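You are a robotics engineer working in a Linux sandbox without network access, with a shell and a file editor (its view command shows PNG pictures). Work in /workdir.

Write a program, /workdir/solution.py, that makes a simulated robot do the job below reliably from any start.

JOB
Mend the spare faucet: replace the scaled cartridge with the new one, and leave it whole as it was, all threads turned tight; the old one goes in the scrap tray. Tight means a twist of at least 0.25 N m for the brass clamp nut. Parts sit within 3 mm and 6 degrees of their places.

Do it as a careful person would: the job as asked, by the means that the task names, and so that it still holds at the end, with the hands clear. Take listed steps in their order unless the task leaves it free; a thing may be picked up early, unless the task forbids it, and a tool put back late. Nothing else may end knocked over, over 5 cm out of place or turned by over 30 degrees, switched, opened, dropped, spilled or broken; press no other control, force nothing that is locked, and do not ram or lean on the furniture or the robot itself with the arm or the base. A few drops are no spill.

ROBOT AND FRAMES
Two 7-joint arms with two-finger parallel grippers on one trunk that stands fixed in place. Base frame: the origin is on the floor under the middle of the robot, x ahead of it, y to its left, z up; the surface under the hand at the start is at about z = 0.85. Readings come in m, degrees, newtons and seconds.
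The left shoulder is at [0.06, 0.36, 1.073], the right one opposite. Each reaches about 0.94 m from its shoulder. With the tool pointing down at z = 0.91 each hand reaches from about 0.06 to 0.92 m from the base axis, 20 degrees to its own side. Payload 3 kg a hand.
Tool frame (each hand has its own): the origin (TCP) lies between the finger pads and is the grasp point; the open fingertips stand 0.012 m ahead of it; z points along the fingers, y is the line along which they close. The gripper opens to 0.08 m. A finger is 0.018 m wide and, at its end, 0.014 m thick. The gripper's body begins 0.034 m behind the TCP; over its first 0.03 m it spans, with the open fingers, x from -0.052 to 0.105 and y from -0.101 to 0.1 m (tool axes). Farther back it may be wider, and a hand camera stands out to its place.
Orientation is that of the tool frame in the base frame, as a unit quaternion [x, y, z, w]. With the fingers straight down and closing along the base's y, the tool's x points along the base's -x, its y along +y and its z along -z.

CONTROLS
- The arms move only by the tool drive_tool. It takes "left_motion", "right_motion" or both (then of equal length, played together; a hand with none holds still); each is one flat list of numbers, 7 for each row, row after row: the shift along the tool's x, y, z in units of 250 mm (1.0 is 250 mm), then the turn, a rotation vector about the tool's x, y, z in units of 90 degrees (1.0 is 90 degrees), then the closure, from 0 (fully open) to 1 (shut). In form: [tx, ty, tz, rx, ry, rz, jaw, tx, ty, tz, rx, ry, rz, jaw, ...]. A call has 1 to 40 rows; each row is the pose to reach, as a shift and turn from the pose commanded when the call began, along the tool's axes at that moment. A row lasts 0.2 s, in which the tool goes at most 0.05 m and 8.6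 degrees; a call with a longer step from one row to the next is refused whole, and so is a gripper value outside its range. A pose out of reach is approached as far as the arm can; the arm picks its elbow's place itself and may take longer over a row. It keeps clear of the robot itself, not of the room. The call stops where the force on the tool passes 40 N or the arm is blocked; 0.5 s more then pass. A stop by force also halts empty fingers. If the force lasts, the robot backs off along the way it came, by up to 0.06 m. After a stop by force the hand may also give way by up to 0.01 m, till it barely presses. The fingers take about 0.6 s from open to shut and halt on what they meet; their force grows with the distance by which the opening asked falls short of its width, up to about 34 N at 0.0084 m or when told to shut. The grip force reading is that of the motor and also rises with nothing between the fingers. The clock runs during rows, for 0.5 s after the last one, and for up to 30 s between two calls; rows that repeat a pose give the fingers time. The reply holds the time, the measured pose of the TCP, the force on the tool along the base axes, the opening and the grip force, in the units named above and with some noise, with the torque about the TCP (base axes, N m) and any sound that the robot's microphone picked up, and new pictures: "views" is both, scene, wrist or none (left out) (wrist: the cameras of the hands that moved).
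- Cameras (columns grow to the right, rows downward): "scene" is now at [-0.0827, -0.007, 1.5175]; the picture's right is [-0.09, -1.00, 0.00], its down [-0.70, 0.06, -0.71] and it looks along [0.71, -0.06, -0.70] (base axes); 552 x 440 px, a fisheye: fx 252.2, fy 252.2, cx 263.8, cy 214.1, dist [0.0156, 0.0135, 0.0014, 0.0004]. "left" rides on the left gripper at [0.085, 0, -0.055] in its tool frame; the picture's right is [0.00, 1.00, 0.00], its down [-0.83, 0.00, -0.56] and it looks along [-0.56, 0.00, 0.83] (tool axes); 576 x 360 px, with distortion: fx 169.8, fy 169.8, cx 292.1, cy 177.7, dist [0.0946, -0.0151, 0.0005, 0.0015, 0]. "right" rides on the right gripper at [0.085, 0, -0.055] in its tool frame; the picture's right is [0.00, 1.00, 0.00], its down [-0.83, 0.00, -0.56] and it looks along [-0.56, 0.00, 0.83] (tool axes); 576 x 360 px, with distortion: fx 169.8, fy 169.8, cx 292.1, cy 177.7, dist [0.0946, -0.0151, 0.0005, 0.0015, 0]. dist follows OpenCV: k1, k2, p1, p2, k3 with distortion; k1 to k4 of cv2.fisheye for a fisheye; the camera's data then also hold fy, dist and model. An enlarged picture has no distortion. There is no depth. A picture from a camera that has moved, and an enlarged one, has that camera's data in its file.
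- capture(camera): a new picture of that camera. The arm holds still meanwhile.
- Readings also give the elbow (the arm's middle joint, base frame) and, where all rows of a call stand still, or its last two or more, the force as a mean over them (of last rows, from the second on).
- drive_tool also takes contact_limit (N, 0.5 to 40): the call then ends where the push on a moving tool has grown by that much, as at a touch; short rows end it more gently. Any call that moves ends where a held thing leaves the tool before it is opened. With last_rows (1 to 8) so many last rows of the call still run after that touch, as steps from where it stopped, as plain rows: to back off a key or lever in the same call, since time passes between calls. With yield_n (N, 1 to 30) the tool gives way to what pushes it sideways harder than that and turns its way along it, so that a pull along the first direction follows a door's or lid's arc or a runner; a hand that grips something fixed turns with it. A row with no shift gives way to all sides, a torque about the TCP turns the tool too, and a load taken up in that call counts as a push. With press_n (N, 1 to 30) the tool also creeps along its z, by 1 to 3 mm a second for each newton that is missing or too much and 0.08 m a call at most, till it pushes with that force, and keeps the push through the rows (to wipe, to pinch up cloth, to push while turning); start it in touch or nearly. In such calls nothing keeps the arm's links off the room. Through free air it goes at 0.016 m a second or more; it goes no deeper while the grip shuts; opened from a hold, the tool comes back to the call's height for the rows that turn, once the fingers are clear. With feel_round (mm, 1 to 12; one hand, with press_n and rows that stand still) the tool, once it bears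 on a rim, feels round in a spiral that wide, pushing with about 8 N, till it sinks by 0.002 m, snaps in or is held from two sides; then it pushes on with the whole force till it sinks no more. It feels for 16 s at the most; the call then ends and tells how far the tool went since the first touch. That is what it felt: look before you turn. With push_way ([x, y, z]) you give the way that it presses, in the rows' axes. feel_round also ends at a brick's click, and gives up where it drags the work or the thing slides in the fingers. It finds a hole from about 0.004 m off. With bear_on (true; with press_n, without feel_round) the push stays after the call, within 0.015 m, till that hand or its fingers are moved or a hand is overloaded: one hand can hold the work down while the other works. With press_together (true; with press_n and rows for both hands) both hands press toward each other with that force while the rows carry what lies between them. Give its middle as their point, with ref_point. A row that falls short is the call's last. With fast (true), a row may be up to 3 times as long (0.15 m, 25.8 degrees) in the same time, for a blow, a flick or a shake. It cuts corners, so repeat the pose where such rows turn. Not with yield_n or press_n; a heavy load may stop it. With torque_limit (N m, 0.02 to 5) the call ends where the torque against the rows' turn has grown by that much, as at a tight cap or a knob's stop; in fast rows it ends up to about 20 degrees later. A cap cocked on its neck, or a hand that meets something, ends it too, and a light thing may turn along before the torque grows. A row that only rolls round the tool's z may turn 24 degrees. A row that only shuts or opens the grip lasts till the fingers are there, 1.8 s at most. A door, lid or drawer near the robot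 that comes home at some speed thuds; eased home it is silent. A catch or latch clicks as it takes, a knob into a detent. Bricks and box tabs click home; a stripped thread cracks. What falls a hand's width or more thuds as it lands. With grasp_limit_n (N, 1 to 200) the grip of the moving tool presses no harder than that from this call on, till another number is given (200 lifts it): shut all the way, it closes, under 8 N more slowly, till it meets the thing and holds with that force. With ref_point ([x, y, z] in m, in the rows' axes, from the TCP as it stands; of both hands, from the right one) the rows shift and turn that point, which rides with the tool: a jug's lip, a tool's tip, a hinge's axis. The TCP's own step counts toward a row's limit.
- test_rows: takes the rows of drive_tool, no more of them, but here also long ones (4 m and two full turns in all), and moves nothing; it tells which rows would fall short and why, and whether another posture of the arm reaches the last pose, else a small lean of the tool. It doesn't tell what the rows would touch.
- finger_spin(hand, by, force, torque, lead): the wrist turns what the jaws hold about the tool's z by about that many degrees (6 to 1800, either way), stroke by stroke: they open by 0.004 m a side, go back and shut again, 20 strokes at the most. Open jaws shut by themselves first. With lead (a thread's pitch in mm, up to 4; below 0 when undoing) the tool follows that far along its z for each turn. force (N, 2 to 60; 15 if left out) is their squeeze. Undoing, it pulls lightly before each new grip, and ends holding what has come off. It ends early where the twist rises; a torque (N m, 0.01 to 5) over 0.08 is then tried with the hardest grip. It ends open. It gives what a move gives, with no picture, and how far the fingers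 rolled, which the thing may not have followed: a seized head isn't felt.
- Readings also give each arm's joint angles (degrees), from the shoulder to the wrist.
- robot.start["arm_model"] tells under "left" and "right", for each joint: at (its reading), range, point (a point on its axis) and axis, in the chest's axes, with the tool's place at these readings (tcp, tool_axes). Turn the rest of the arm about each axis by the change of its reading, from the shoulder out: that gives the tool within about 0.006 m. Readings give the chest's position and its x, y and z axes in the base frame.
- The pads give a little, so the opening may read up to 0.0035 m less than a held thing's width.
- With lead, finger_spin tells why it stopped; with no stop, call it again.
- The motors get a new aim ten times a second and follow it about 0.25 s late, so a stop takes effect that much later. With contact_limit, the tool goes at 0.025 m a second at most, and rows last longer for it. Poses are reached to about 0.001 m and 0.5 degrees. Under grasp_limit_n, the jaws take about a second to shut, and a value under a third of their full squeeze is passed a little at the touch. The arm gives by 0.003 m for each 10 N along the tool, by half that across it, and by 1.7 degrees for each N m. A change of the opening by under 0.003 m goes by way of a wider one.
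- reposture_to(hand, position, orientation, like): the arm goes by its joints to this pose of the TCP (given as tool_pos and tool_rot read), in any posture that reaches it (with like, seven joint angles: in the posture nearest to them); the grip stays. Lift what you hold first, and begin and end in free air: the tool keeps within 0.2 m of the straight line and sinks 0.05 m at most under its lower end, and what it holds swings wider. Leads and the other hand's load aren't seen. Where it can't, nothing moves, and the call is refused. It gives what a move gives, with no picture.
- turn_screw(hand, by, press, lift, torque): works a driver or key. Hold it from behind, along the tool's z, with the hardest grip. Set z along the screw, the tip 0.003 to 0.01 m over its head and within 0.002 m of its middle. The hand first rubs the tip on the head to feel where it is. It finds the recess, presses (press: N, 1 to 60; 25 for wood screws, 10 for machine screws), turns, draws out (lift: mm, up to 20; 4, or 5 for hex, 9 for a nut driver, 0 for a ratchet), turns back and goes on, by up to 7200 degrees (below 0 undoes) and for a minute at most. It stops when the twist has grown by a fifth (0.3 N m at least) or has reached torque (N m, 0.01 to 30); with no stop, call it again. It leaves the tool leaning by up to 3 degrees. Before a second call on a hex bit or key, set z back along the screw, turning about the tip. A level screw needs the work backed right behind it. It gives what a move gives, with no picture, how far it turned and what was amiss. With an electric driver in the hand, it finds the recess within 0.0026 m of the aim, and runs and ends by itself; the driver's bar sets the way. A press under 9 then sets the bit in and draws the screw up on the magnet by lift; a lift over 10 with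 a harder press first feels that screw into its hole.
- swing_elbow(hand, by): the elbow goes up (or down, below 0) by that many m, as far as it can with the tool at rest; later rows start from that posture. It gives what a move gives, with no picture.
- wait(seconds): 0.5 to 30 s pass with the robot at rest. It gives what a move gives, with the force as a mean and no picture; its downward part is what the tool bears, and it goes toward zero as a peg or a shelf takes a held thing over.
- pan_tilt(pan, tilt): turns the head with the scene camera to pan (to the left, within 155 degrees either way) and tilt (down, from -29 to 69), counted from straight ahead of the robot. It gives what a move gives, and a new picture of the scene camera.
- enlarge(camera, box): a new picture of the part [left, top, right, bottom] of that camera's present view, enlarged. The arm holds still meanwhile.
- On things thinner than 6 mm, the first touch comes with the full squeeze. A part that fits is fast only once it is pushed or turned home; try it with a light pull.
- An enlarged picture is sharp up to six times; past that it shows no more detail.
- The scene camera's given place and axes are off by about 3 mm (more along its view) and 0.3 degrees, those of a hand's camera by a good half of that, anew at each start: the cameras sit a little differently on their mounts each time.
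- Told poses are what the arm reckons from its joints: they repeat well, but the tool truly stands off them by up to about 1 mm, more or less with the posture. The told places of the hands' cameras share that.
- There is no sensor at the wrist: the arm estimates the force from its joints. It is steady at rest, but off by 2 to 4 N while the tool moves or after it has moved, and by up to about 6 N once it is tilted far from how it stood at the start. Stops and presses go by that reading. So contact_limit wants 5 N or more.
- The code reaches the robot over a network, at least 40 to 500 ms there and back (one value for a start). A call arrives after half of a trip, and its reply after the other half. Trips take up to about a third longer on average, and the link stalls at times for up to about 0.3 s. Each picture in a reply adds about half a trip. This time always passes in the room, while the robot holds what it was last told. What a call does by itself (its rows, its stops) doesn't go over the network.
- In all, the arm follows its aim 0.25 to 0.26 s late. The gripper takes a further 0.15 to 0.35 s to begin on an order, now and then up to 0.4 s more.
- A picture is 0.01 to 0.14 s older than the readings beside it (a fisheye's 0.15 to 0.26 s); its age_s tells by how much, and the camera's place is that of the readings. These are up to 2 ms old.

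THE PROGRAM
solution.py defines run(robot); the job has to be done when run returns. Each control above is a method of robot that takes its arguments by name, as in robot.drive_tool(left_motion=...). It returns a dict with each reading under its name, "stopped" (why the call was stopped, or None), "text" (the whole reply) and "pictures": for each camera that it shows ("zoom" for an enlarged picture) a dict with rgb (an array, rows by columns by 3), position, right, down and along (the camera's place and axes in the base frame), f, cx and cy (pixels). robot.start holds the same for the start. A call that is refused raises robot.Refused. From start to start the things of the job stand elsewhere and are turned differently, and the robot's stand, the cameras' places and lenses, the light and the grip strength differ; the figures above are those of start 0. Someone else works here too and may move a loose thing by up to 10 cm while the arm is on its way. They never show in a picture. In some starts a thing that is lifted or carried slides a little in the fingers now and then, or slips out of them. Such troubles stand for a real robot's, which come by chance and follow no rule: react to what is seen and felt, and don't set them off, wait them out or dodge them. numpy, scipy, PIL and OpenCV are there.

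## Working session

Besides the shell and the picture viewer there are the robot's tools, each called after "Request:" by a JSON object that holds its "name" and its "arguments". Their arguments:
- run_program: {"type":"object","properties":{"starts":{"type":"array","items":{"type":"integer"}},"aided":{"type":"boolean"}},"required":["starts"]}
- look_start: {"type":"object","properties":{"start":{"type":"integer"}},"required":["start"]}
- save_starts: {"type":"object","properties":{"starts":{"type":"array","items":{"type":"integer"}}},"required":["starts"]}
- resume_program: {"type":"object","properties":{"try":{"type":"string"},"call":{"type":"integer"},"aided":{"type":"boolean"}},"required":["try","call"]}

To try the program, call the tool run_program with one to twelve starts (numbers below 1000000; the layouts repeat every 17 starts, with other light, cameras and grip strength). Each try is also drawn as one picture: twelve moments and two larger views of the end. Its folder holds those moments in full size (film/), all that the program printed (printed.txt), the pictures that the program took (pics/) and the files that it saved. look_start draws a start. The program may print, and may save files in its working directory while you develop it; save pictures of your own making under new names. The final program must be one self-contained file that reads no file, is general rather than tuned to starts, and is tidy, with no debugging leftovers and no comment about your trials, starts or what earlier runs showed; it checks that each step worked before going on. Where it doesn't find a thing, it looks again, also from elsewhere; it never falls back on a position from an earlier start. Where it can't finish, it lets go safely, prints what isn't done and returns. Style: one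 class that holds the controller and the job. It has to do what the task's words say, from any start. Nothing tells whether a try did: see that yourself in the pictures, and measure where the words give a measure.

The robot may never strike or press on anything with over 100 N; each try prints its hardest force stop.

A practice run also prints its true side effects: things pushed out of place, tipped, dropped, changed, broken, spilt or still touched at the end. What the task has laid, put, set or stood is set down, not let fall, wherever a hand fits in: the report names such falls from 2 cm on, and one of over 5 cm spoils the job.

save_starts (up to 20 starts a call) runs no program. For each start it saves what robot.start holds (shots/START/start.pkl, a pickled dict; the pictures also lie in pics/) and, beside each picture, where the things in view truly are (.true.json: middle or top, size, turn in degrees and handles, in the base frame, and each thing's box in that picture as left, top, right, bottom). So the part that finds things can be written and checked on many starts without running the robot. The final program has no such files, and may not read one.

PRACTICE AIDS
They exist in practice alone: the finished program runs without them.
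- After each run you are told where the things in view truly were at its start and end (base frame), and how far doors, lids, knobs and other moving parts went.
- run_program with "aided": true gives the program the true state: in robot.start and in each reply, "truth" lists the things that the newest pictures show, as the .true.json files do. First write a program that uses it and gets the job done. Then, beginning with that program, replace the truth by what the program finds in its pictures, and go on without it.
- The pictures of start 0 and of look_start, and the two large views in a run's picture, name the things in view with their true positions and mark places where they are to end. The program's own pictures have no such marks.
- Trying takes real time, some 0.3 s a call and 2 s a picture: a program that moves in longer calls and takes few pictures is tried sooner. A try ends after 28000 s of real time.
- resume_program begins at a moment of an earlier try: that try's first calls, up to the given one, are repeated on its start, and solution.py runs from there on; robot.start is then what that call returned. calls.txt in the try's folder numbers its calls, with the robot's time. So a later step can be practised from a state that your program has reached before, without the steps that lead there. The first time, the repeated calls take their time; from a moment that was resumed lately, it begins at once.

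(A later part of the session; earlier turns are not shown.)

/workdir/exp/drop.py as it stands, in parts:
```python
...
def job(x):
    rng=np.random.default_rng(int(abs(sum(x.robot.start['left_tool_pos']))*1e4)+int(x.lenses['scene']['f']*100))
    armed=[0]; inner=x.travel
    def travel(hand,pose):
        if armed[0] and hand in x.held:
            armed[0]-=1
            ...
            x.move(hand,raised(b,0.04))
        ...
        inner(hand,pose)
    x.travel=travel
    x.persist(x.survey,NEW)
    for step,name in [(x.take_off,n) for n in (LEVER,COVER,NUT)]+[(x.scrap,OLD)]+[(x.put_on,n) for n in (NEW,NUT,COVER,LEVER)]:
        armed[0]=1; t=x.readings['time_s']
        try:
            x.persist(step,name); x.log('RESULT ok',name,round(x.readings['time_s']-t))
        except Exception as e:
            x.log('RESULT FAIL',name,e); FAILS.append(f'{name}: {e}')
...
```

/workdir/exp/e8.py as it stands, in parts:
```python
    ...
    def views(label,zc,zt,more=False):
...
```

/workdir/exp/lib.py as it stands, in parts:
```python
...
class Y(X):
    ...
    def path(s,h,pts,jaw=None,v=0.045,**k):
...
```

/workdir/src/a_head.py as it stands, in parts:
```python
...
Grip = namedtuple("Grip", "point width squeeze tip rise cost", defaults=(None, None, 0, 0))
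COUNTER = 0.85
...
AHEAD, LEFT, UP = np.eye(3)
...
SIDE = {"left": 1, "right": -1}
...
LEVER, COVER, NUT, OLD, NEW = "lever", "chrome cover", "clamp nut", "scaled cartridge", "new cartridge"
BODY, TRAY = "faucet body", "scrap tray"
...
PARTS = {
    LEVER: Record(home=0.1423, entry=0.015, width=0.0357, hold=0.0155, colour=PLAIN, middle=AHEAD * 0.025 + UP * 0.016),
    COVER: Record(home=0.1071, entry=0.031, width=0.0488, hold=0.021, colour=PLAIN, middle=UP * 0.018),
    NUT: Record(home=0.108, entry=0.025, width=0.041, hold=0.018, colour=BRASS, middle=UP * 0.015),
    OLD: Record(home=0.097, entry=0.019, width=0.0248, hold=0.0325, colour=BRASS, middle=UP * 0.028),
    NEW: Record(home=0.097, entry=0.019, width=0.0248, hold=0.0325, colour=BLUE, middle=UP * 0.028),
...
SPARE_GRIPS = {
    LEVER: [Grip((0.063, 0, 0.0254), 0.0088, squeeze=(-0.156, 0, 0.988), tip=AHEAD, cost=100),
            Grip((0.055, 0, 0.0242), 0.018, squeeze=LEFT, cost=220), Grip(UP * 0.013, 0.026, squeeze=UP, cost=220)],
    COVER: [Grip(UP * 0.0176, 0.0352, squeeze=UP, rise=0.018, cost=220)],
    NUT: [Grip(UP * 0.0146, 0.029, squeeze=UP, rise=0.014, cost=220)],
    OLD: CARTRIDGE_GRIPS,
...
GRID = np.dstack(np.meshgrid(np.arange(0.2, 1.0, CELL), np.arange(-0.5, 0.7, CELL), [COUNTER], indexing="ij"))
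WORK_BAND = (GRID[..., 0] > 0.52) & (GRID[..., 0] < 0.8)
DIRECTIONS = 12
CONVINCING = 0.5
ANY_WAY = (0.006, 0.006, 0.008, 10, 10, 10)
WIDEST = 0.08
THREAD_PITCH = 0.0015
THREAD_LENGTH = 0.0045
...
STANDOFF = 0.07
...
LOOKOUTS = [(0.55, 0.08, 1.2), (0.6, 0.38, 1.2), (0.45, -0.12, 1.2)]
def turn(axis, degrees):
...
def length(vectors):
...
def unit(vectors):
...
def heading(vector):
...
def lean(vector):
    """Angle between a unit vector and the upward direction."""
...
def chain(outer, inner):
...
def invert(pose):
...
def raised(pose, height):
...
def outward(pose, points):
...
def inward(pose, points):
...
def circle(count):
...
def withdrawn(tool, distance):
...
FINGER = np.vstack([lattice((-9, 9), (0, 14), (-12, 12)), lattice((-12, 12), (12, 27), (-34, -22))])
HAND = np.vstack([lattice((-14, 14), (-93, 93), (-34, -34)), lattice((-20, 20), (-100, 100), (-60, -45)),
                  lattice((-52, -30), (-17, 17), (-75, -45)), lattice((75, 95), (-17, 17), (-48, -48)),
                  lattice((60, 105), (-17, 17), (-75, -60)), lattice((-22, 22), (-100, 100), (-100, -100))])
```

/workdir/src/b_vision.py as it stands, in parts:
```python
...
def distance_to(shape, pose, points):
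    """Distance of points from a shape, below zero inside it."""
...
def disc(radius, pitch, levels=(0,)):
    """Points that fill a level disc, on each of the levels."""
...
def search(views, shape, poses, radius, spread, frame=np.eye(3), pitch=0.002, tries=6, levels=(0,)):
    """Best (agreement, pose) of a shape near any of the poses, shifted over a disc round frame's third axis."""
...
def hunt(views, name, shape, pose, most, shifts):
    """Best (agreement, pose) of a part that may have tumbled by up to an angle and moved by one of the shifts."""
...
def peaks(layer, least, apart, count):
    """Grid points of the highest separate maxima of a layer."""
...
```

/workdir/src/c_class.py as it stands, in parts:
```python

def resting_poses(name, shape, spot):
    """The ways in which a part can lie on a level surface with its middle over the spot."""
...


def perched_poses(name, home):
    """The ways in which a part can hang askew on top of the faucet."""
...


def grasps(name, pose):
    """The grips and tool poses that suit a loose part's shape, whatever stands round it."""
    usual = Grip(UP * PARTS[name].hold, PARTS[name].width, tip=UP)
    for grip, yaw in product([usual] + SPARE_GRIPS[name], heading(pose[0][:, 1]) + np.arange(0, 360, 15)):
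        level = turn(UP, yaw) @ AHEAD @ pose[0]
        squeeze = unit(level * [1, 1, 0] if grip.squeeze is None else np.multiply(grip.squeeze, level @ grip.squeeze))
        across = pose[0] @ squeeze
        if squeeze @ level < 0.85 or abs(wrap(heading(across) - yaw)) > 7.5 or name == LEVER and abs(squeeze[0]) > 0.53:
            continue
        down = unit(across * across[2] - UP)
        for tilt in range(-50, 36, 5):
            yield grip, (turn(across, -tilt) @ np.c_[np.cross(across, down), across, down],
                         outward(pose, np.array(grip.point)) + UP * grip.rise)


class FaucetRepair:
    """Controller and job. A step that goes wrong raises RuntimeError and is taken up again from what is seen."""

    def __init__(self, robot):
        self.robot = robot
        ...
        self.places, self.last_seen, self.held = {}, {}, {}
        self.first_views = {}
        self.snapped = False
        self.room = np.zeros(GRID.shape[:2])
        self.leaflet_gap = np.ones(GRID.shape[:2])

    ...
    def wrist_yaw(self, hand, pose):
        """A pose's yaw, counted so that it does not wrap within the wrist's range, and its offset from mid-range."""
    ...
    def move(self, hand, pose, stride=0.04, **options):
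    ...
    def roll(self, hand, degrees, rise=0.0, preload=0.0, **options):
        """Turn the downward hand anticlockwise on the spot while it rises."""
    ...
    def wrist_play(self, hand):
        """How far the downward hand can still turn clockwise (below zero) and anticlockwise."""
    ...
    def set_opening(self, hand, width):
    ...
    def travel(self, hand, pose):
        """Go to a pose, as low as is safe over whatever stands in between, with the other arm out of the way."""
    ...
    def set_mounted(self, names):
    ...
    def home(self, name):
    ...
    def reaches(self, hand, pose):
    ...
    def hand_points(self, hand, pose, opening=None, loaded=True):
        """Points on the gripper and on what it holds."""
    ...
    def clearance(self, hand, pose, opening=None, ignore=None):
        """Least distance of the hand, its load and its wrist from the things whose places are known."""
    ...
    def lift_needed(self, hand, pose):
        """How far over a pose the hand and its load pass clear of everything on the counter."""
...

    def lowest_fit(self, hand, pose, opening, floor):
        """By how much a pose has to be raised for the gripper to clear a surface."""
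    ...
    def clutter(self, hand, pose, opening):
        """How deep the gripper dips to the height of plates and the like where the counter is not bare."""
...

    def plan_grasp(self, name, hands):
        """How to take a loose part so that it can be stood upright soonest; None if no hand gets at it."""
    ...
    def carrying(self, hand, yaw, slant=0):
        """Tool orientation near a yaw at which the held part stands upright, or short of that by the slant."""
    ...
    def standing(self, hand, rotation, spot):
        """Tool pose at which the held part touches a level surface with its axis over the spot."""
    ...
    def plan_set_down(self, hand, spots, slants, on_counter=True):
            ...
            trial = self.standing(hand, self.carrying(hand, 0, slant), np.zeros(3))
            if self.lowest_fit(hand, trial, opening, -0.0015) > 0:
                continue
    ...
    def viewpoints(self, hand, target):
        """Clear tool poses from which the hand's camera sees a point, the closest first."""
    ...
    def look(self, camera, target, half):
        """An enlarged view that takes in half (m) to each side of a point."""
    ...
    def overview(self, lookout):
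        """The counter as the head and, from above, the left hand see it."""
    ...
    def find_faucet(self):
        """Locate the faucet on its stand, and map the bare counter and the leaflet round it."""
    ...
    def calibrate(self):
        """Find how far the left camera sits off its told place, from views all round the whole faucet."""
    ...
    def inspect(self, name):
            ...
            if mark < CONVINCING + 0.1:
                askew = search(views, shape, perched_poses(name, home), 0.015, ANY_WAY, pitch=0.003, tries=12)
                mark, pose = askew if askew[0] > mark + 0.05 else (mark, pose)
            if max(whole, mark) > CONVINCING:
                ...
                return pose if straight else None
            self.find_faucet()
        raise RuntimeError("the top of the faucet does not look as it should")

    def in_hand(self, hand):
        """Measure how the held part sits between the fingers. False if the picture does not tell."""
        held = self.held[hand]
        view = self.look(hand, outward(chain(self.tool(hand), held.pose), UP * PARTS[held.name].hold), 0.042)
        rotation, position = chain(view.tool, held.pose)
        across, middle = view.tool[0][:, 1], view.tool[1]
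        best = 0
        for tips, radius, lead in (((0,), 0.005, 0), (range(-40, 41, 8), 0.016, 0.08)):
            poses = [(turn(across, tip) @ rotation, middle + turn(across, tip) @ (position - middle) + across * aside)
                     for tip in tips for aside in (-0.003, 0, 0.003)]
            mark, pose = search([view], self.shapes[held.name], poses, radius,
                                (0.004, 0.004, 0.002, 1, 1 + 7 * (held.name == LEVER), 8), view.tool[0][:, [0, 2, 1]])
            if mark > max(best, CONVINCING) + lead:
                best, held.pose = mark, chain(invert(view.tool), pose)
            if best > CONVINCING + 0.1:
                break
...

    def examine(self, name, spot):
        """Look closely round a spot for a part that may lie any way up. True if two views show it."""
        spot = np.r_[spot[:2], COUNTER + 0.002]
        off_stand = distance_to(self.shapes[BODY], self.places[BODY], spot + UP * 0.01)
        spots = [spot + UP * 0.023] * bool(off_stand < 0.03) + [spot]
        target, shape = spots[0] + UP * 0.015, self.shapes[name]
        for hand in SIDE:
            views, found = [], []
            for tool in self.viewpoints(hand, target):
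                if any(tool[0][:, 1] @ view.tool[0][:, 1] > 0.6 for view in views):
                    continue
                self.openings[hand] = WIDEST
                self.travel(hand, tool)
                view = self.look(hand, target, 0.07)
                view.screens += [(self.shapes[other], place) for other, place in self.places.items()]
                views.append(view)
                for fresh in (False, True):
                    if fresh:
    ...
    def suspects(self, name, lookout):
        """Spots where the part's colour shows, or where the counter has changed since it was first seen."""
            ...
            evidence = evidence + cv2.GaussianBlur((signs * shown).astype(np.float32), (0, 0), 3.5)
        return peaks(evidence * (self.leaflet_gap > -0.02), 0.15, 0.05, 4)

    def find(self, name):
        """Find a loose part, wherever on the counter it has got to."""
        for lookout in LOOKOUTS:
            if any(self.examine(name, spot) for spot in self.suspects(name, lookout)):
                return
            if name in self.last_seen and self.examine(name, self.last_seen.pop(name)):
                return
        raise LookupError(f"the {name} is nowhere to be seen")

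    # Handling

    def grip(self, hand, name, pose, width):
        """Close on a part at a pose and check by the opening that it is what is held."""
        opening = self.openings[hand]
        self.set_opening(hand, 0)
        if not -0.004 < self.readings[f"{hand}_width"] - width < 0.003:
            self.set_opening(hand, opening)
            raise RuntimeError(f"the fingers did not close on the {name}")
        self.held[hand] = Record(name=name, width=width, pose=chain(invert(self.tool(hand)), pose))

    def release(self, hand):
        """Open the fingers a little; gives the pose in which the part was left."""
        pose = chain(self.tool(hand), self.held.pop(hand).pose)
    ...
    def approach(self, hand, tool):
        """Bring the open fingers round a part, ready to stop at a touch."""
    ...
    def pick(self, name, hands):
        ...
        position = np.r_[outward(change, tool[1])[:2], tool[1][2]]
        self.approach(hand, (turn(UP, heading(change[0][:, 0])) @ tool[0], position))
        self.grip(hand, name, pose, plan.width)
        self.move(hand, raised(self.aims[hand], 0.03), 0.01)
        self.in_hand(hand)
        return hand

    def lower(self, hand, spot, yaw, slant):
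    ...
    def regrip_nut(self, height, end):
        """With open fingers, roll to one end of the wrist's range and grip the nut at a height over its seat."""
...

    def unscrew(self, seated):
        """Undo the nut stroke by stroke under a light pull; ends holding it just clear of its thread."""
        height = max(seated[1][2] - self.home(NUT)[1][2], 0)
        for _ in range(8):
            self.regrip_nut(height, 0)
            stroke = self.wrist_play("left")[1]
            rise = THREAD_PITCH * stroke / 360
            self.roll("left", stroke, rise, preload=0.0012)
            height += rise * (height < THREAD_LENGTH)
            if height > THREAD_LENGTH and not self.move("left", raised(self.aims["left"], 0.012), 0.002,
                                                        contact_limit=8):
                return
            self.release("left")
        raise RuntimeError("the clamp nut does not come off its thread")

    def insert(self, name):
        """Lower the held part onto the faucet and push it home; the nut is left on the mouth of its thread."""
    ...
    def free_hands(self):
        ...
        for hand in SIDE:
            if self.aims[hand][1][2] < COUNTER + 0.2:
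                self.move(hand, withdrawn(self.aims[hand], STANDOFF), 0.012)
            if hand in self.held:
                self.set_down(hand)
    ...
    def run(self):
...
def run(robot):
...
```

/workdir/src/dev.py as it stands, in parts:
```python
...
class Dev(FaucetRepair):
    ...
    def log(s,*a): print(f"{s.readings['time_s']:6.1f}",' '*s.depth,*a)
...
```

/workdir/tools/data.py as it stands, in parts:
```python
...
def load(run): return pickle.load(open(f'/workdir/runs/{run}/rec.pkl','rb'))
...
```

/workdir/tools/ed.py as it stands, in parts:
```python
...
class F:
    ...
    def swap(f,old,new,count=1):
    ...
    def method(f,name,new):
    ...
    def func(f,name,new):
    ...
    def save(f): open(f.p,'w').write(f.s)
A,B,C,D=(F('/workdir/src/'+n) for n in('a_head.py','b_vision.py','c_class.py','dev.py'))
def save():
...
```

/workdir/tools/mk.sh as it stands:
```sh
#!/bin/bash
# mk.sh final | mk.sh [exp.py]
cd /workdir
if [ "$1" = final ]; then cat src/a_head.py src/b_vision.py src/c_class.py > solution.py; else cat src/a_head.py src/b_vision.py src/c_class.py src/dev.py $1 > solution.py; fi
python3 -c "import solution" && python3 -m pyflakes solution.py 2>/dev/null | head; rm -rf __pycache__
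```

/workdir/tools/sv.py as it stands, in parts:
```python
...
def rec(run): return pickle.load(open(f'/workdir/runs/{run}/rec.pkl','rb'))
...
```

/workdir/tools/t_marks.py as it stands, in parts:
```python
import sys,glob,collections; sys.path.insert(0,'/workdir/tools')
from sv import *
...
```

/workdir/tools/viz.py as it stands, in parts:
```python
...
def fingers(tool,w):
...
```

```bash
cd /workdir
cat > /tmp/e.py <<'E'
import sys; sys.path.insert(0,'/workdir/tools')
from ed import *
C.func('resting_poses',''); C.func('perched_poses','')
C.func('grasps','''
def grasps(name, pose):
    """The grips and tool poses that may suit a loose part, each with the angle by which the fingers close askew."""
    usual = Grip(UP * PARTS[name].hold, PARTS[name].width, tip=UP)
    yaws = heading(pose[0][:, 0 if name == LEVER else 2]) + np.arange(0, 360, 15)
    for grip, yaw, bank in product([usual] + SPARE_GRIPS[name], yaws, (0, -14, 14, -28, 28)):
        across = turn(UP, yaw) @ turn(LEFT, bank) @ AHEAD
        wanted = across @ pose[0]
        square = unit(wanted * [1, 1, 0] if grip.squeeze is None else np.multiply(grip.squeeze, wanted @ grip.squeeze))
        skew = np.degrees(np.arccos(min(square @ wanted, 1)))
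        if skew > 41 or name == LEVER and abs(square[0]) > 0.53:
            continue
        if skew < 10:
            across, skew = pose[0] @ square, 0
        down = unit(across * across[2] - UP)
        level = np.c_[np.cross(across, down), across, down]
        for tilt in range(-50, 36, 10 if skew else 5):
            yield grip, skew, (turn(across, -tilt) @ level, outward(pose, np.array(grip.point)) + UP * grip.rise)
''')
C.method('lowest_fit','''
    def lowest_fit(self, hand, pose, opening, floor, beyond):
        """By how much a pose has to be raised for the fingers to clear a floor, and the gripper what lies beyond."""
        heights = self.hand_points(hand, pose, opening, loaded=False)[:, 2]
        return max(0, floor + 0.003 - heights[:2 * len(FINGER)].min(), beyond + 0.005 - heights[2 * len(FINGER):].min())
''')
C.swap("self.lowest_fit(hand, trial, opening, -0.0015)","self.lowest_fit(hand, trial, opening, -0.0025, -0.0015)")
C.method('plan_grasp','''
    def try_grasp(self, name, hand, grip, skew, tool, spare):
        """A grasp worked out against the part and all that stands round it; None if it does not fit."""
        shape, pose = self.shapes[name], self.places[name]
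        surface = outward(pose, np.vstack([shape.points, shape.spots]))
        floor = surface[:, 2].min()
        lift = self.lowest_fit(hand, tool, grip.width + spare, floor, np.clip(floor, COUNTER, COUNTER + 0.008))
        tool = raised(tool, lift)
        x, y, z = inward(tool, surface).T
        width = 2 * abs(y[(abs(x) < 0.0105) & (z < 0.013)]).max(initial=grip.width / 2)
        opening = min(width + spare, WIDEST)
        if (lift > 0.008 or width > (WIDEST - 0.009 if skew else grip.width + 0.003)
                or distance_to(shape, pose, outward(tool, HAND)).min() < 0.004):
            return None
        gap = 1
        for way in (tool, withdrawn(tool, STANDOFF / 2), withdrawn(tool, STANDOFF),
                    raised(withdrawn(tool, STANDOFF), 0.05)):
            gap = min(gap, self.clearance(hand, way, opening, name) - 0.002 * (hand == "right"))
            if gap < 0.002 or not self.reaches(hand, way):
                return None
        failures = sum(length(tool[1] - other[1]) < 0.012 and abs(tool[0][:, 1] @ other[0][:, 1]) > 0.95
                       for other in self.failed_grasps)
        risk = (4000 * max(0.012 - gap, 0) + 3000 * self.clutter(hand, tool, opening) + 1000 * (0.02 - spare)
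                + 0.02 * abs(self.wrist_yaw(hand, tool)[1]) + 150 * failures)
        return Record(cost=risk, hand=hand, tool=tool, opening=opening, width=None if skew else grip.width)

    def plan_grasp(self, name, hands):
        """How to take a loose part so that it can be stood upright soonest; None if no hand gets at it."""
        rotation, options = self.places[name][0], []
        for grip, skew, tool in grasps(name, self.places[name]):
            tip = (UP if grip.tip is None or name == OLD or skew else rotation @ grip.tip) @ tool[0]
            upending = np.degrees(np.arctan2(-tip[0], -tip[2]))
            cost = (max(grip.cost, 250 * (skew > 0)) + 2 * skew + 0.3 * lean(-tool[0][:, 2])
                    + max(upending - 35, -55 - upending, 0) / 2 + abs(upending) / 2
                    + 8 * (name == LEVER) * length(tool[0][:, 1] - rotation[:, 1]) ** 0.5)
            options += [(cost + 40 * rank, hand, grip, skew, tool, spare)
                        for rank, hand in enumerate(hands) for spare in (0.02, 0.012)]
        best = None
        for cost, *option in sorted(options, key=itemgetter(0)):
            if best and cost > best.cost:
                break
            plan = self.try_grasp(name, *option)
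            if plan and (best is None or cost + plan.cost < best.cost):
                best = plan
                best.cost += cost
        return best

    def way_out(self, hand):
        """The pose a little way off from which the hand and its load can rise most freely."""
        rotation, position = self.aims[hand]

        def freedom(shift):
            steps = [shift / 2] + [shift + UP * height for height in np.arange(0, 0.1, 0.015)]
            return min(0.004, *(self.clearance(hand, (rotation, position + step)) for step in steps))

        asides = [way * out + UP * up for out, up in ((0.015, 0.025), (0.04, 0.012)) for way in circle(8)]
        return rotation, position + max([UP * 0.03] + asides * bool(position[2] < COUNTER + 0.09), key=freedom)
''')
C.swap('''        self.first_views = {}
''','''        self.first_views = {}
        self.failed_grasps = []
''')
C.swap('''                askew = search(views, shape, perched_poses(name, home), 0.015, ANY_WAY, pitch=0.003, tries=12)
''','''                centred = home[0], home[1] - home[0] @ (PARTS[name].middle * [1, 1, 0])
                askew = hunt(views, name, shape, centred, 180, disc(0.036, 0.006, np.arange(-0.012, 0.055, 0.006)))
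''')
C.method('in_hand','''
    def in_hand(self, hand):
        """Measure how the held part sits between the fingers. False if the picture does not tell."""
        held, shape = self.held[hand], self.shapes[self.held[hand].name]
        view = self.look(hand, outward(chain(self.tool(hand), held.pose), UP * PARTS[held.name].hold), 0.042)
        expected = chain(view.tool, held.pose)
        mark, pose = search([view], shape, [expected], 0.005, (0.004, 0.004, 0.002, 1, 1 + 7 * (held.name == LEVER), 8),
                            view.tool[0][:, [0, 2, 1]], levels=(-0.003, 0, 0.003))
        if mark < CONVINCING + 0.1:
            slid = hunt([view], held.name, shape, expected, 36, disc(0.018, 0.006, np.arange(-3, 3) * 0.006))
            mark, pose = slid if slid[0] > max(mark, CONVINCING) + 0.08 else (mark, pose)
        if mark > CONVINCING:
            held.pose = chain(invert(view.tool), pose)
        return mark > CONVINCING
''')
C.method('examine','''
    def examine(self, name, spot):
        """Look closely round a spot from two sides for a part that may lie any way up; gives (agreement, pose)."""
        target = np.r_[spot[:2], COUNTER + 0.024]
        for hand in SIDE:
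            tools = list(self.viewpoints(hand, target))
            second = next((tool for tool in tools if tool[0][:, 1] @ tools[0][0][:, 1] < 0.6), None)
            if second:
                self.openings[hand], views = WIDEST, []
                for tool in (tools[0], second):
                    self.travel(hand, tool)
                    views.append(self.look(hand, target, 0.07))
                    views[-1].screens += [(self.shapes[other], place) for other, place in self.places.items()]
                return hunt(views, name, self.shapes[name], (np.eye(3), target - PARTS[name].middle), 180,
                            disc(0.045, 0.006, np.arange(-4, 6) * 0.006))
        return 0, None
''')
C.method('find','''
    def find(self, name):
        """Find a loose part, wherever on the counter it has got to."""
        sightings, tried = [(0, None)], []
        for lookout in LOOKOUTS:
            for spot in self.suspects(name, lookout) + [self.last_seen.get(name)] * (name in self.last_seen):
                if all(length((spot - other)[:2]) > 0.03 for other in tried) and sightings[-1][0] < CONVINCING + 0.08:
                    tried.append(spot)
                    sightings.append(self.examine(name, spot))
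            mark, pose = max(sightings, key=itemgetter(0))
            if mark > CONVINCING + (0.03 if lookout != LOOKOUTS[-1] else -0.08):
                self.places[name] = pose
                return
        raise RuntimeError(f"the {name} is nowhere to be seen")
''')
C.method('grip','''
    def grip(self, hand, name, pose, width):
        """Close on a part at a pose and check by the opening that it is held; a skewed grip has no set width."""
        opening = self.openings[hand]
        self.set_opening(hand, 0)
        least, most = (width - 0.004, width + 0.003) if width else (0.004, opening - 0.004)
        if not least < self.readings[f"{hand}_width"] < most:
            self.set_opening(hand, opening)
            raise RuntimeError(f"the fingers did not close on the {name}")
        self.held[hand] = Record(name=name, width=width, pose=chain(invert(self.tool(hand)), pose))
''')
C.swap('''        self.approach(hand, (turn(UP, heading(change[0][:, 0])) @ tool[0], position))
        self.grip(hand, name, pose, plan.width)
        self.move(hand, raised(self.aims[hand], 0.03), 0.01)
''','''        self.failed_grasps.append(tool)
        self.approach(hand, (turn(UP, heading(change[0][:, 0])) @ tool[0], position))
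        self.grip(hand, name, pose, plan.width)
        if self.move(hand, self.way_out(hand), 0.005, contact_limit=12):
            self.move(hand, (self.aims[hand][0], position), 0.005, contact_limit=12)
            self.release(hand)
            raise RuntimeError(f"the {name} is caught on something")
        self.failed_grasps.clear()
''')
C.swap('''        self.in_hand(hand)
        tool = self.standing(hand, self.carrying(hand, yaw, slant), spot)
        if self.move(hand, raised(tool, 0.014), 0.005, contact_limit=10):''','''        measured = self.in_hand(hand)
        tool = self.standing(hand, self.carrying(hand, yaw, slant), spot)
        if measured and self.move(hand, raised(tool, 0.014), 0.005, contact_limit=10):''')
C.method('unscrew','''
    def unscrew(self, seated):
        """Undo the nut stroke by stroke under a light pull; ends holding it just clear of its thread."""
        height = max(seated[1][2] - self.home(NUT)[1][2], 0)
        for _ in range(10):
            self.regrip_nut(height, 0)
            stroke = self.wrist_play("left")[1]
            self.roll("left", stroke, THREAD_PITCH * stroke / 360, preload=0.0012,
                      torque_limit=0.45 if height > 0.001 else 1.2)
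            height += THREAD_PITCH * (stroke - self.wrist_play("left")[1]) / 360 * (height < THREAD_LENGTH)
            if height > THREAD_LENGTH - 0.0004 and not self.move("left", raised(self.aims["left"], 0.012), 0.002,
                                                                 contact_limit=8):
                return
            self.release("left")
        raise RuntimeError("the clamp nut does not come off its thread")
''')
C.swap('''            if self.aims[hand][1][2] < COUNTER + 0.2:
                self.move(hand, withdrawn(self.aims[hand], STANDOFF), 0.012)
''','''            if self.lift_needed(hand, self.aims[hand]) > 0.02:
                clear = self.way_out(hand) if hand in self.held else withdrawn(self.aims[hand], STANDOFF)
                if self.reaches(hand, clear):
                    self.move(hand, clear, 0.012)
''')
C.swap("for _ in range(8):\n            try:","for _ in range(12):\n            try:")
C.swap('''            self.find_faucet()
            self.calibrate()
''','''            self.find_faucet()
            self.calibrate()
            for lookout in LOOKOUTS[1:]:
                self.overview(lookout)
''')
C.swap("peaks(evidence * (self.leaflet_gap > -0.02), 0.15, 0.05, 4)","peaks(evidence * (self.leaflet_gap > -0.02) * NEAR, 0.15, 0.05, 4)")
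A.swap("DIRECTIONS = 12\n","NEAR = (GRID[..., 0] < 0.92) & (GRID[..., 1] < 0.6)\nDIRECTIONS = 12\n")
save()
E
python3 /tmp/e.py; head -5 src/c_class.py; tools/mk.sh; grep -B4 "something is in the way" runs/018_start10/log.txt | cut -c1-210
python3 - <<'E'
import re,glob,numpy as np
for f in sorted(glob.glob('runs/01[678]*/log.txt')):
    prev=None; out=[]
    for l in open(f):
        if '> pick' in l or '> pull_off' in l: prev=None
        m=re.search(r'in_hand True \[(.*?)\] lean (\S+)@',l)
        if m:
            p=np.array(m[1].split()+[m[2]],float)
            if prev is not None and (np.abs(p-prev)[:3].max()>1.2 or abs(p-prev)[3]>3): out.append(f'{l.split()[0]}:{np.round(p-prev,1)}')
            prev=p
    if out: print(f[5:-8],*out[:5])
E
```

```text
def grasps(name, pose):
    """The grips and tool poses that may suit a loose part, each with the angle by which the fingers close askew."""
    usual = Grip(UP * PARTS[name].hold, PARTS[name].width, tip=UP)
    yaws = heading(pose[0][:, 0 if name == LEVER else 2]) + np.arange(0, 360, 15)
 515.6     . 276 drive l 12  [643.  150.  932.8] y-39.9 t0.5 F [1.4, -3.4, -0.1] Tz 0.03 w 0.0409 35.9 j [34, 22, -15, 110, 8, 49, -25] 
 515.6      fit#107 v[96] 0.94 [643.6 149.4 915.2] lean 0.0@93 x@50.0
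 515.6     < in_hand True [-1.1 -0.3 17.5] lean 0.0@166 x@89.8 cpu 0.1 
 517.6     . 278 drive l 11 {'contact_limit': 10} [643.3 149.4 915.3] y-40.0 t0.6 F [-0.2, -2.5, 0.6] Tz -0.09 w 0.0409 36.1 j [34, 24, -15, 111, 8, 47, -26] stopped in row 6 (left hand): the force on the tool 
something is in the way of the clamp nut; taking the step up again
016_start10 206.7:[ 0.1 -0.1  2.6 -0.5] 229.8:[ 2.5 -0.1 -0.7 -0.5]
016_start13 218.8:[-0.4  0.   2.7 -0.1]
016_start14 208.8:[ 1.4 -0.3  2.1  0.6]
016_start15 212.5:[ 1.5 -0.1 -0.6  0.9]
016_start16 247.0:[0.1 0.2 2.7 0. ]
016_start2 192.6:[-2.3 -0.2  1.  -0.5]
016_start3 242.9:[-1.9 -0.3 -0.6 -1.9]
016_start4 207.6:[ 3.2  0.  -1.4  1.5] 269.8:[ 2.6 -0.2 -0.3  1.7]
016_start5 182.6:[-1.4 -0.1  0.5 -0.5]
016_start6 204.8:[ 0.  -0.1  8.2  0. ]
017_start0 78.1:[-1.8  0.   2.2 -0.3]
017_start1 321.6:[ 1.1 -0.1 -1.4 -0.6]
017_start11 408.9:[ 1.1  0.  -1.3  0. ] 461.9:[-1.3 -0.1  1.7  0. ]
017_start2 260.1:[ 1.2  0.  -1.4 -1.2]
017_start5 198.5:[ 2.7 -0.1 -0.1  0.9]
017_start7 209.0:[-2.   0.1  4.5 -2.2]
017_start8 84.9:[-1.3 -0.1  0.5 -0.5] 270.7:[-0.7  0.   1.5  2.5]
017_start9 259.4:[-2.   0.   0.4  0.4]
018_start13 678.0:[ 4.3 -0.3 -1.2 -0.8] 795.5:[ 3.7  0.3 -2.1  1.5] 855.8:[-1.1 -0.2  1.6  1.5] 1280.0:[-0.4  0.2  1.4  0. ]
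018_start3 136.4:[-2.3 -0.1  1.3  2.4]
018_start4 746.4:[-0.9 -0.2  1.5  1.2] 882.9:[-0.6 -0.1  0.6 -4.8]
```

```bash
cd /workdir; cat > tools/fake.py <<'E'
import sys,time; sys.path.insert(0,'/workdir/tools')
from sv import *
exec(open('/workdir/src/c_class.py').read())
def fake(run,keep=(BODY,TRAY)):
    n=int(run.split('start')[1])
    x=FaucetRepair(Record(start=pickle.load(open(f'/workdir/shots/{n if n<22 else n%17}/start.pkl','rb'))))
    r=rec(run); x.room=r['room']; x.leaflet_gap=r['leaflet']; x.places={k:v for k,v in r['places'].items() if k in keep}
    rec.cache_clear()
    return x
def fp(p): return f'{p[1]*1e3} lean {lean(p[0][:,2]):.0f}@{heading(p[0][:,2]):.0f} x@{heading(p[0][:,0]):.0f}'
E
cat > tools/t_mc.py <<'E'
from fake import *
from multiprocessing import Pool
np.set_printoptions(precision=0,suppress=True)
XS=[fake(f'017_start{n}') for n in (1,2,8,15,6,12)]
BELOW={LEVER:[OLD,NUT,COVER],COVER:[OLD,NUT],NUT:[OLD],NEW:[]}
def one(a):
    name,seed=a; rng=np.random.default_rng(seed); x=XS[seed%len(XS)]; x.set_mounted(BELOW[name]); sh=x.shapes[name]
    for k in PARTS: x.places.pop(k,None)
    lies=[turn(LEFT,a) for a in (0,21,184)]+[turn(LEFT,6)@turn(AHEAD,a) for a in(-90,90)] if name==LEVER else [turn(LEFT,90)] if name==NEW else [np.eye(3),turn(LEFT,180),turn(LEFT,90)]
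    while 1:
        R=turn(UP,rng.uniform(0,360))@lies[rng.integers(len(lies))]
        loc=np.array([rng.uniform(-.09,.12),rng.uniform(0,.115),0]); on=loc[1]<.07 and loc[0]>-.08
        spot=outward(x.places[BODY],loc)+UP*.025*on
        p=(R,spot-R@PARTS[name].middle*[1,1,0]-UP*(sh.points@R[2]).min())
        if distance_to(x.shapes[BODY],x.places[BODY],outward(p,np.vstack([sh.points,sh.spots]))).min()>0: break
    x.places[name]=p; t=time.process_time(); plan=x.plan_grasp(name,['left','right'])
    return plan and plan.cost,time.process_time()-t,fp(chain(invert(x.places[BODY]),p))
if __name__=='__main__':
  with Pool(2) as P:
    for name in (LEVER,COVER,NUT,NEW):
        rs=P.map(one,[(name,i) for i in range(int(sys.argv[1]))],1)
        print(name,'none',sum(r[0] is None for r in rs),'skew',sum((r[0] or 0)>260 for r in rs),'cpu',np.percentile([r[1] for r in rs],[50,100]))
        for i,r in enumerate(rs):
            if r[0] is None: print('   ',i,r[2])
E
cd tools; export OMP_NUM_THREADS=1 OPENBLAS_NUM_THREADS=1; time timeout 570 python3 t_mc.py 36
```

```text
lever none 13 skew 8 cpu [1. 2.]
    0 [73. 67. 31.] lean 21@5 x@5
    2 [104.   1.  25.] lean 0@0 x@158
    7 [43. 24. 43.] lean 90@60 x@-30
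    8 [ 6. 92.  6.] lean 21@-178 x@-178
    9 [ 94. 120.  18.] lean 90@-95 x@-5
    11 [84. 23. 52.] lean 176@-35 x@-35
    14 [34. 81. 18.] lean 90@93 x@3
    23 [60. 24. 43.] lean 90@57 x@-33
    24 [52. 79. 43.] lean 90@-78 x@-168
    27 [ 56. -21.  31.] lean 21@48 x@48
    28 [61. 13. 31.] lean 21@61 x@61
    32 [131.  92.  27.] lean 176@131 x@131
    34 [90.  5. 52.] lean 176@142 x@142
chrome cover none 8 skew 0 cpu [0. 2.]
    0 [102.  70.  25.] lean 0@0 x@5
    2 [81. 11. 25.] lean 0@0 x@158
    9 [102.  99.   0.] lean 0@0 x@-29
    10 [84. 17. 25.] lean 0@0 x@63
    14 [58. 99. 35.] lean 180@3 x@-177
    15 [ 27. 108.  35.] lean 180@17 x@-163
    22 [117.  98.   0.] lean 0@0 x@-116
    32 [114. 111.  35.] lean 180@-49 x@131
clamp nut none 11 skew 4 cpu [1. 2.]
    0 [102.  70.  25.] lean 0@0 x@5
    2 [81. 11. 25.] lean 0@0 x@158
    4 [107.  -3.  46.] lean 90@58 x@58
    9 [102.  99.   0.] lean 0@0 x@-29
    10 [84. 17. 25.] lean 0@0 x@63
    14 [58. 99. 29.] lean 180@3 x@-177
    21 [59. 10. 54.] lean 180@-6 x@174
    22 [117.  98.   0.] lean 0@0 x@-116
    28 [71.  4. 25.] lean 0@0 x@25
    32 [114. 111.  29.] lean 180@-49 x@131
    34 [ 80. 116.  21.] lean 90@-107 x@-107
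new cartridge none 7 skew 12 cpu [0. 1.]
    0 [75. 78. 12.] lean 90@79 x@79
    12 [136.  14.  37.] lean 90@163 x@163
    16 [ 66. -10.  37.] lean 90@33 x@33
    18 [83. 49. 37.] lean 90@-144 x@-144
    23 [46. 21. 37.] lean 90@-44 x@-44
    27 [133.  95.  12.] lean 90@-170 x@-170
    31 [50. 32. 37.] lean 90@-85 x@-85
real	0m53.151s
user	1m41.070s
sys	0m0.285s
```

```bash
cd /workdir/tools; sed -i 's/rng.uniform(0,.115),0\]); on=loc\[1\]<.07/-rng.uniform(0,.115),0]); on=loc[1]>-.07/' t_mc.py; export OMP_NUM_THREADS=1 OPENBLAS_NUM_THREADS=1; time timeout 570 python3 t_mc.py 60
```

```text
lever none 13 skew 10 cpu [0. 1.]
    8 [  6. -90.   6.] lean 21@-178 x@-178
    9 [  7. -86.  18.] lean 90@-64 x@26
    11 [84.  7. 52.] lean 176@-35 x@-35
    14 [  34. -116.   18.] lean 90@93 x@3
    15 [  52. -101.   27.] lean 176@-163 x@-163
    23 [-38. -22.  52.] lean 176@161 x@161
    34 [132. -87.  27.] lean 176@-138 x@-138
    42 [ 31. -45.  52.] lean 176@176 x@176
    45 [ 87. -54.  52.] lean 176@-165 x@-165
    46 [  38. -100.    6.] lean 21@-2 x@-2
    49 [-62. -98.  27.] lean 176@161 x@161
    51 [-73. -91.   6.] lean 21@-4 x@-4
    55 [ 15. -40.  52.] lean 176@-45 x@-45
chrome cover none 1 skew 1 cpu [0. 2.]
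    11 [105.  -8.  60.] lean 180@145 x@-35
clamp nut none 4 skew 5 cpu [0. 2.]
    4 [107. -22.  46.] lean 90@58 x@58
    11 [105.  -8.  54.] lean 180@145 x@-35
    21 [ 59. -10.  54.] lean 180@-6 x@174
    28 [71. -4. 25.] lean 0@0 x@25
new cartridge none 6 skew 22 cpu [0. 1.]
    16 [ 66. -20.  37.] lean 90@33 x@33
    25 [ 81. -41.  37.] lean 90@102 x@102
    31 [50. 23. 37.] lean 90@-85 x@-85
    41 [ 64. -42.  37.] lean 90@75 x@75
    43 [ 14. -46.  37.] lean 90@47 x@47
    51 [100. -38.  37.] lean 90@153 x@153
real	1m0.230s
user	1m57.104s
sys	0m0.157s
```

```bash
cd /workdir; cat > /tmp/e.py <<'E'
import sys; sys.path.insert(0,'/workdir/tools')
from ed import *
C.swap('''        if skew > 41 or name == LEVER and abs(square[0]) > 0.53:
            continue
        if skew < 10:
            across, skew = pose[0] @ square, 0
''','''        skew += 40 * (name == LEVER and abs(square[0]) > 0.53) * abs(square[0])
        if skew > 46:
            continue
        if skew < 10:
            across, skew = pose[0] @ square, 0
''')
C.swap("if (lift > 0.008 or width","if (lift > 0.011 or width")
C.swap("+ 0.02 * abs(self.wrist_yaw(hand, tool)[1]) + 150 * failures)","+ 15000 * max(lift - 0.007, 0) + 0.02 * abs(self.wrist_yaw(hand, tool)[1]) + 150 * failures)")
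save()
E
python3 /tmp/e.py; cd tools; export OMP_NUM_THREADS=1 OPENBLAS_NUM_THREADS=1; timeout 570 python3 t_mc.py 60 | grep none; cd ..; python3 - <<'E'
s=open('exp/drop.py').read()
s=s.replace("    x.travel=travel\n","""    x.travel=travel
    inner_recover=x.recover; count=[0]
    def recover():
        count[0]+=1; inner_recover()
        if count[0]>4: count[0]=-9; raise ValueError('given up')
    x.recover=recover
""").replace("armed[0]=1;","armed[0]=1; count[0]=0;")
open('exp/drop.py','w').write(s)
E
tools/mk.sh exp/drop.py; cp -r src /tmp/src_019
```

```text
lever none 1 skew 20 cpu [0. 2.]
chrome cover none 1 skew 1 cpu [0. 2.]
clamp nut none 3 skew 6 cpu [0. 2.]
new cartridge none 5 skew 23 cpu [0. 1.]
```

Request:
{"name": "run_program", "arguments": {"starts": [11,3,1,8,14,16,9,10], "aided": true}}

```text
start 11: the program ran to its end; ended at 2312 s after 918 calls; force stops 0; side effects: spare cover on the floor; picture: runs/019_start11/film.png
truly, at the start (base frame, m): faucet body middle [0.771, 0.221, 0.907], turned -84.0 degrees; cartridge middle [0.528, 0.361, 0.88], turned -80.0 degrees; chrome cover middle [0.767, 0.257, 0.975], turned -84.0 degrees; faucet lever middle [0.77, 0.226, 1.009], turned -84.0 degrees; spare scrap top [0.82, -0.09, 0.854], turned -90.0 degrees; side plate middle [0.625, -0.13, 0.86], turned -90.0 degrees; scrap tray middle [0.82, -0.09, 0.865], turned -90.0 degrees
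truly, at the end (base frame, m): faucet body middle [0.77, 0.221, 0.907], turned -84.0 degrees; cartridge middle [0.767, 0.257, 0.977], turned -102.0 degrees; brass clamp nut middle [0.767, 0.258, 0.972], turned -67.0 degrees; chrome cover middle [0.286, -0.07, 0.025], turned -97.0 degrees; faucet lever middle [0.77, 0.226, 1.009], turned -84.0 degrees; scaled cartridge middle [0.82, -0.09, 0.884], turned -35.0 degrees; spare scrap top [0.82, -0.09, 0.854], turned -90.0 degrees; spares pad middle [0.588, 0.279, 0.853], turned -90.0 degrees; dish rack middle [0.74, -0.53, 0.913], turned -90.0 degrees
['chrome cover: given up', 'chrome cover: given up']

start 3: the program ran to its end; ended at 1960 s after 859 calls; force stops 0; side effects: none; picture: runs/019_start3/film.png
truly, at the start (base frame, m): faucet body middle [0.654, 0.175, 0.907], turned -96.0 degrees; cartridge middle [0.524, 0.14, 0.88], turned -133.0 degrees; chrome cover middle [0.658, 0.211, 0.975], turned -96.0 degrees; faucet lever middle [0.655, 0.18, 1.009], turned -96.0 degrees; spare scrap top [0.67, -0.14, 0.854], turned -90.0 degrees; side plate middle [0.475, -0.18, 0.86], turned -90.0 degrees; scrap tray middle [0.67, -0.14, 0.865], turned -90.0 degrees; spares pad middle [0.44, 0.23, 0.853], turned -90.0 degrees
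truly, at the end (base frame, m): faucet body middle [0.654, 0.175, 0.907], turned -96.0 degrees; cartridge middle [0.648, -0.049, 0.862], turned 99.0 degrees; brass clamp nut middle [0.739, 0.139, 0.875], turned -89.0 degrees; chrome cover middle [0.657, 0.212, 0.975], turned -15.0 degrees; faucet lever middle [0.653, 0.181, 1.009], turned -97.0 degrees; scaled cartridge middle [0.664, -0.147, 0.867], turned -170.0 degrees; spare scrap top [0.67, -0.14, 0.854], turned -90.0 degrees; dish rack middle [0.59, -0.58, 0.913], turned -90.0 degrees; spares pad middle [0.44, 0.23, 0.853], turned -90.0 degrees; side plate middle [0.474, -0.18, 0.86], turned -91.0 degrees
['clamp nut: given up', 'new cartridge: given up', 'clamp nut: given up']

start 1: the program ran to its end; ended at 1876 s after 827 calls; force stops 0; side effects: spare worn was dropped, not set down; picture: runs/019_start1/film.png
truly, at the start (base frame, m): faucet body middle [0.749, 0.098, 0.907], turned -72.0 degrees; cartridge middle [0.524, -0.013, 0.88], turned 89.0 degrees; chrome cover middle [0.737, 0.133, 0.975], turned -72.0 degrees; faucet lever middle [0.747, 0.103, 1.009], turned -72.0 degrees; spare scrap top [0.77, -0.24, 0.854], turned -90.0 degrees; side plate middle [0.575, -0.28, 0.86], turned -90.0 degrees; scrap tray middle [0.77, -0.24, 0.865], turned -90.0 degrees; spares pad middle [0.54, 0.13, 0.853], turned -90.0 degrees; faucet leaflet middle [0.988, -0.123, 0.983], turned -96.0 degrees
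truly, at the end (base frame, m): faucet body middle [0.748, 0.098, 0.907], turned -72.0 degrees; cartridge middle [0.737, 0.133, 0.977], turned -44.0 degrees; chrome cover middle [0.737, 0.133, 0.975], turned -141.0 degrees; faucet lever middle [0.747, 0.103, 1.009], turned -71.0 degrees; spare scrap top [0.77, -0.24, 0.854], turned -90.0 degrees; side plate middle [0.575, -0.28, 0.86], turned -90.0 degrees
['scaled cartridge: given up']

start 8: the program ran to its end; ended at 1004 s after 440 calls; force stops 1, the hardest at 40 N; side effects: none; picture: runs/019_start8/film.png
truly, at the start (base frame, m): faucet body middle [0.582, 0.009, 0.907], turned -64.0 degrees; cartridge middle [0.332, -0.032, 0.88], turned -152.0 degrees; chrome cover middle [0.566, 0.042, 0.975], turned -64.0 degrees; faucet lever middle [0.58, 0.014, 1.009], turned -64.0 degrees; spare scrap top [0.62, -0.24, 0.854], turned -90.0 degrees; scrap tray middle [0.62, -0.24, 0.865], turned -90.0 degrees; spares pad middle [0.39, 0.13, 0.853], turned -90.0 degrees; side plate middle [0.425, -0.28, 0.86], turned -90.0 degrees; faucet leaflet middle [0.833, -0.052, 0.983], turned -88.0 degrees
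truly, at the end (base frame, m): faucet body middle [0.582, 0.01, 0.907], turned -64.0 degrees; cartridge middle [0.362, -0.125, 0.88], turned 140.0 degrees; brass clamp nut middle [0.487, -0.093, 0.864], turned -47.0 degrees; chrome cover middle [0.525, 0.183, 0.867], turned -67.0 degrees; faucet lever middle [0.437, -0.047, 0.866], turned -120.0 degrees; scaled cartridge middle [0.616, -0.251, 0.867], turned -27.0 degrees; spare scrap top [0.62, -0.24, 0.854], turned -90.0 degrees; side plate middle [0.425, -0.28, 0.86], turned -90.0 degrees; scrap tray middle [0.62, -0.24, 0.865], turned -90.0 degrees; spares pad middle [0.39, 0.13, 0.853], turned -90.0 degrees; dish rack middle [0.54, -0.68, 0.913], turned -90.0 degrees
['new cartridge: given up', 'clamp nut: given up', 'chrome cover: given up', 'lever: given up']

start 14: the program ran to its end; ended at 1364 s after 735 calls; force stops 0; side effects: spare worn was dropped, not set down; picture: runs/019_start14/film.png
truly, at the start (base frame, m): faucet body middle [0.638, 0.103, 0.907], turned -82.0 degrees; cartridge middle [0.465, 0.066, 0.88], turned 143.0 degrees; chrome cover middle [0.633, 0.139, 0.975], turned -82.0 degrees; faucet lever middle [0.637, 0.108, 1.009], turned -82.0 degrees; spare scrap top [0.67, -0.19, 0.854], turned -90.0 degrees; scrap tray middle [0.67, -0.19, 0.865], turned -90.0 degrees; side plate middle [0.475, -0.23, 0.86], turned -90.0 degrees; faucet leaflet middle [0.854, -0.083, 0.983], turned -87.0 degrees
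truly, at the end (base frame, m): faucet body middle [0.638, 0.104, 0.907], turned -82.0 degrees; cartridge middle [0.633, 0.14, 0.977], turned 130.0 degrees; chrome cover middle [0.633, 0.14, 0.975], turned 48.0 degrees; faucet lever middle [0.636, 0.109, 1.009], turned -83.0 degrees; scaled cartridge middle [0.582, 0.118, 0.889], turned 80.0 degrees; spare scrap top [0.67, -0.19, 0.854], turned -90.0 degrees; dish rack middle [0.59, -0.63, 0.913], turned -90.0 degrees; side plate middle [0.475, -0.23, 0.86], turned -90.0 degrees
['scaled cartridge: given up']

start 16: the program ran to its end; ended at 1860 s after 840 calls; force stops 0; side effects: spare cover on the floor; picture: runs/019_start16/film.png
truly, at the start (base frame, m): faucet body middle [0.6, 0.055, 0.907], turned -98.0 degrees; cartridge middle [0.406, 0.17, 0.886], turned -97.0 degrees; chrome cover middle [0.605, 0.092, 0.975], turned -98.0 degrees; faucet lever middle [0.601, 0.061, 1.009], turned -98.0 degrees; spare scrap top [0.67, -0.24, 0.854], turned -90.0 degrees; scrap tray middle [0.67, -0.24, 0.865], turned -90.0 degrees; side plate middle [0.475, -0.28, 0.86], turned -90.0 degrees; faucet leaflet middle [0.882, -0.098, 0.983], turned -98.0 degrees; spares pad middle [0.43, 0.146, 0.853], turned -92.0 degrees
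truly, at the end (base frame, m): faucet body middle [0.601, 0.056, 0.907], turned -98.0 degrees; brass clamp nut middle [0.606, 0.092, 0.972], turned 81.0 degrees; chrome cover middle [0.265, 0.045, 0.024], turned 169.0 degrees; faucet lever middle [0.601, 0.061, 1.009], turned -98.0 degrees; scaled cartridge middle [0.663, -0.238, 0.867], turned -50.0 degrees; spare scrap top [0.67, -0.24, 0.854], turned -90.0 degrees; side plate middle [0.475, -0.282, 0.86], turned -91.0 degrees; dish rack middle [0.59, -0.68, 0.913], turned -90.0 degrees
['chrome cover: given up']

start 9: the program ran to its end; ended at 1012 s after 473 calls; force stops 0; side effects: spare cover is still touched; picture: runs/019_start9/film.png
truly, at the start (base frame, m): faucet body middle [0.594, 0.049, 0.907], turned -115.0 degrees; cartridge middle [0.318, 0.189, 0.886], turned 43.0 degrees; chrome cover middle [0.61, 0.082, 0.975], turned -115.0 degrees; faucet lever middle [0.596, 0.054, 1.009], turned -115.0 degrees; spare scrap top [0.62, -0.19, 0.854], turned -90.0 degrees; scrap tray middle [0.62, -0.19, 0.865], turned -90.0 degrees; side plate middle [0.425, -0.23, 0.86], turned -90.0 degrees; faucet leaflet middle [0.834, -0.087, 0.983], turned -86.0 degrees; spares pad middle [0.368, 0.186, 0.853], turned -88.0 degrees
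truly, at the end (base frame, m): faucet body middle [0.593, 0.049, 0.907], turned -115.0 degrees; brass clamp nut middle [0.609, 0.082, 0.972], turned 72.0 degrees; chrome cover middle [0.515, 0.219, 0.97], turned -103.0 degrees; faucet lever middle [0.458, 0.113, 0.866], turned -160.0 degrees; scaled cartridge middle [0.624, -0.188, 0.867], turned -90.0 degrees; spare scrap top [0.62, -0.197, 0.854], turned -89.0 degrees; spares pad middle [0.368, 0.186, 0.853], turned -88.0 degrees; dish rack middle [0.54, -0.63, 0.913], turned -90.0 degrees; side plate middle [0.425, -0.23, 0.86], turned -90.0 degrees; faucet leaflet middle [0.834, -0.087, 0.983], turned -86.0 degrees; scrap tray middle [0.62, -0.197, 0.865], turned -89.0 degrees
['chrome cover: the hands cannot be freed']

start 10: the program ran to its end; ended at 800 s after 422 calls; force stops 0; side effects: spare cartridge is still touched; picture: runs/019_start10/film.png
truly, at the start (base frame, m): faucet body middle [0.738, -0.005, 0.907], turned -63.0 degrees; cartridge middle [0.623, 0.22, 0.88], turned 57.0 degrees; chrome cover middle [0.721, 0.027, 0.975], turned -63.0 degrees; faucet lever middle [0.735, -0.001, 1.009], turned -63.0 degrees; spare scrap top [0.77, -0.24, 0.854], turned -90.0 degrees; side plate middle [0.575, -0.28, 0.86], turned -90.0 degrees; spares pad middle [0.54, 0.13, 0.853], turned -90.0 degrees
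truly, at the end (base frame, m): faucet body middle [0.737, -0.005, 0.907], turned -63.0 degrees; cartridge middle [0.449, 0.451, 1.214], turned -116.0 degrees; brass clamp nut middle [0.584, -0.105, 0.864], turned -54.0 degrees; chrome cover middle [0.68, 0.171, 0.867], turned -4.0 degrees; faucet lever middle [0.619, -0.04, 0.866], turned -38.0 degrees; scaled cartridge middle [0.768, -0.245, 0.866], turned 36.0 degrees; spare scrap top [0.774, -0.245, 0.854], turned -90.0 degrees; side plate middle [0.565, -0.288, 0.86], turned -90.0 degrees
['new cartridge: the hands cannot be freed']
```

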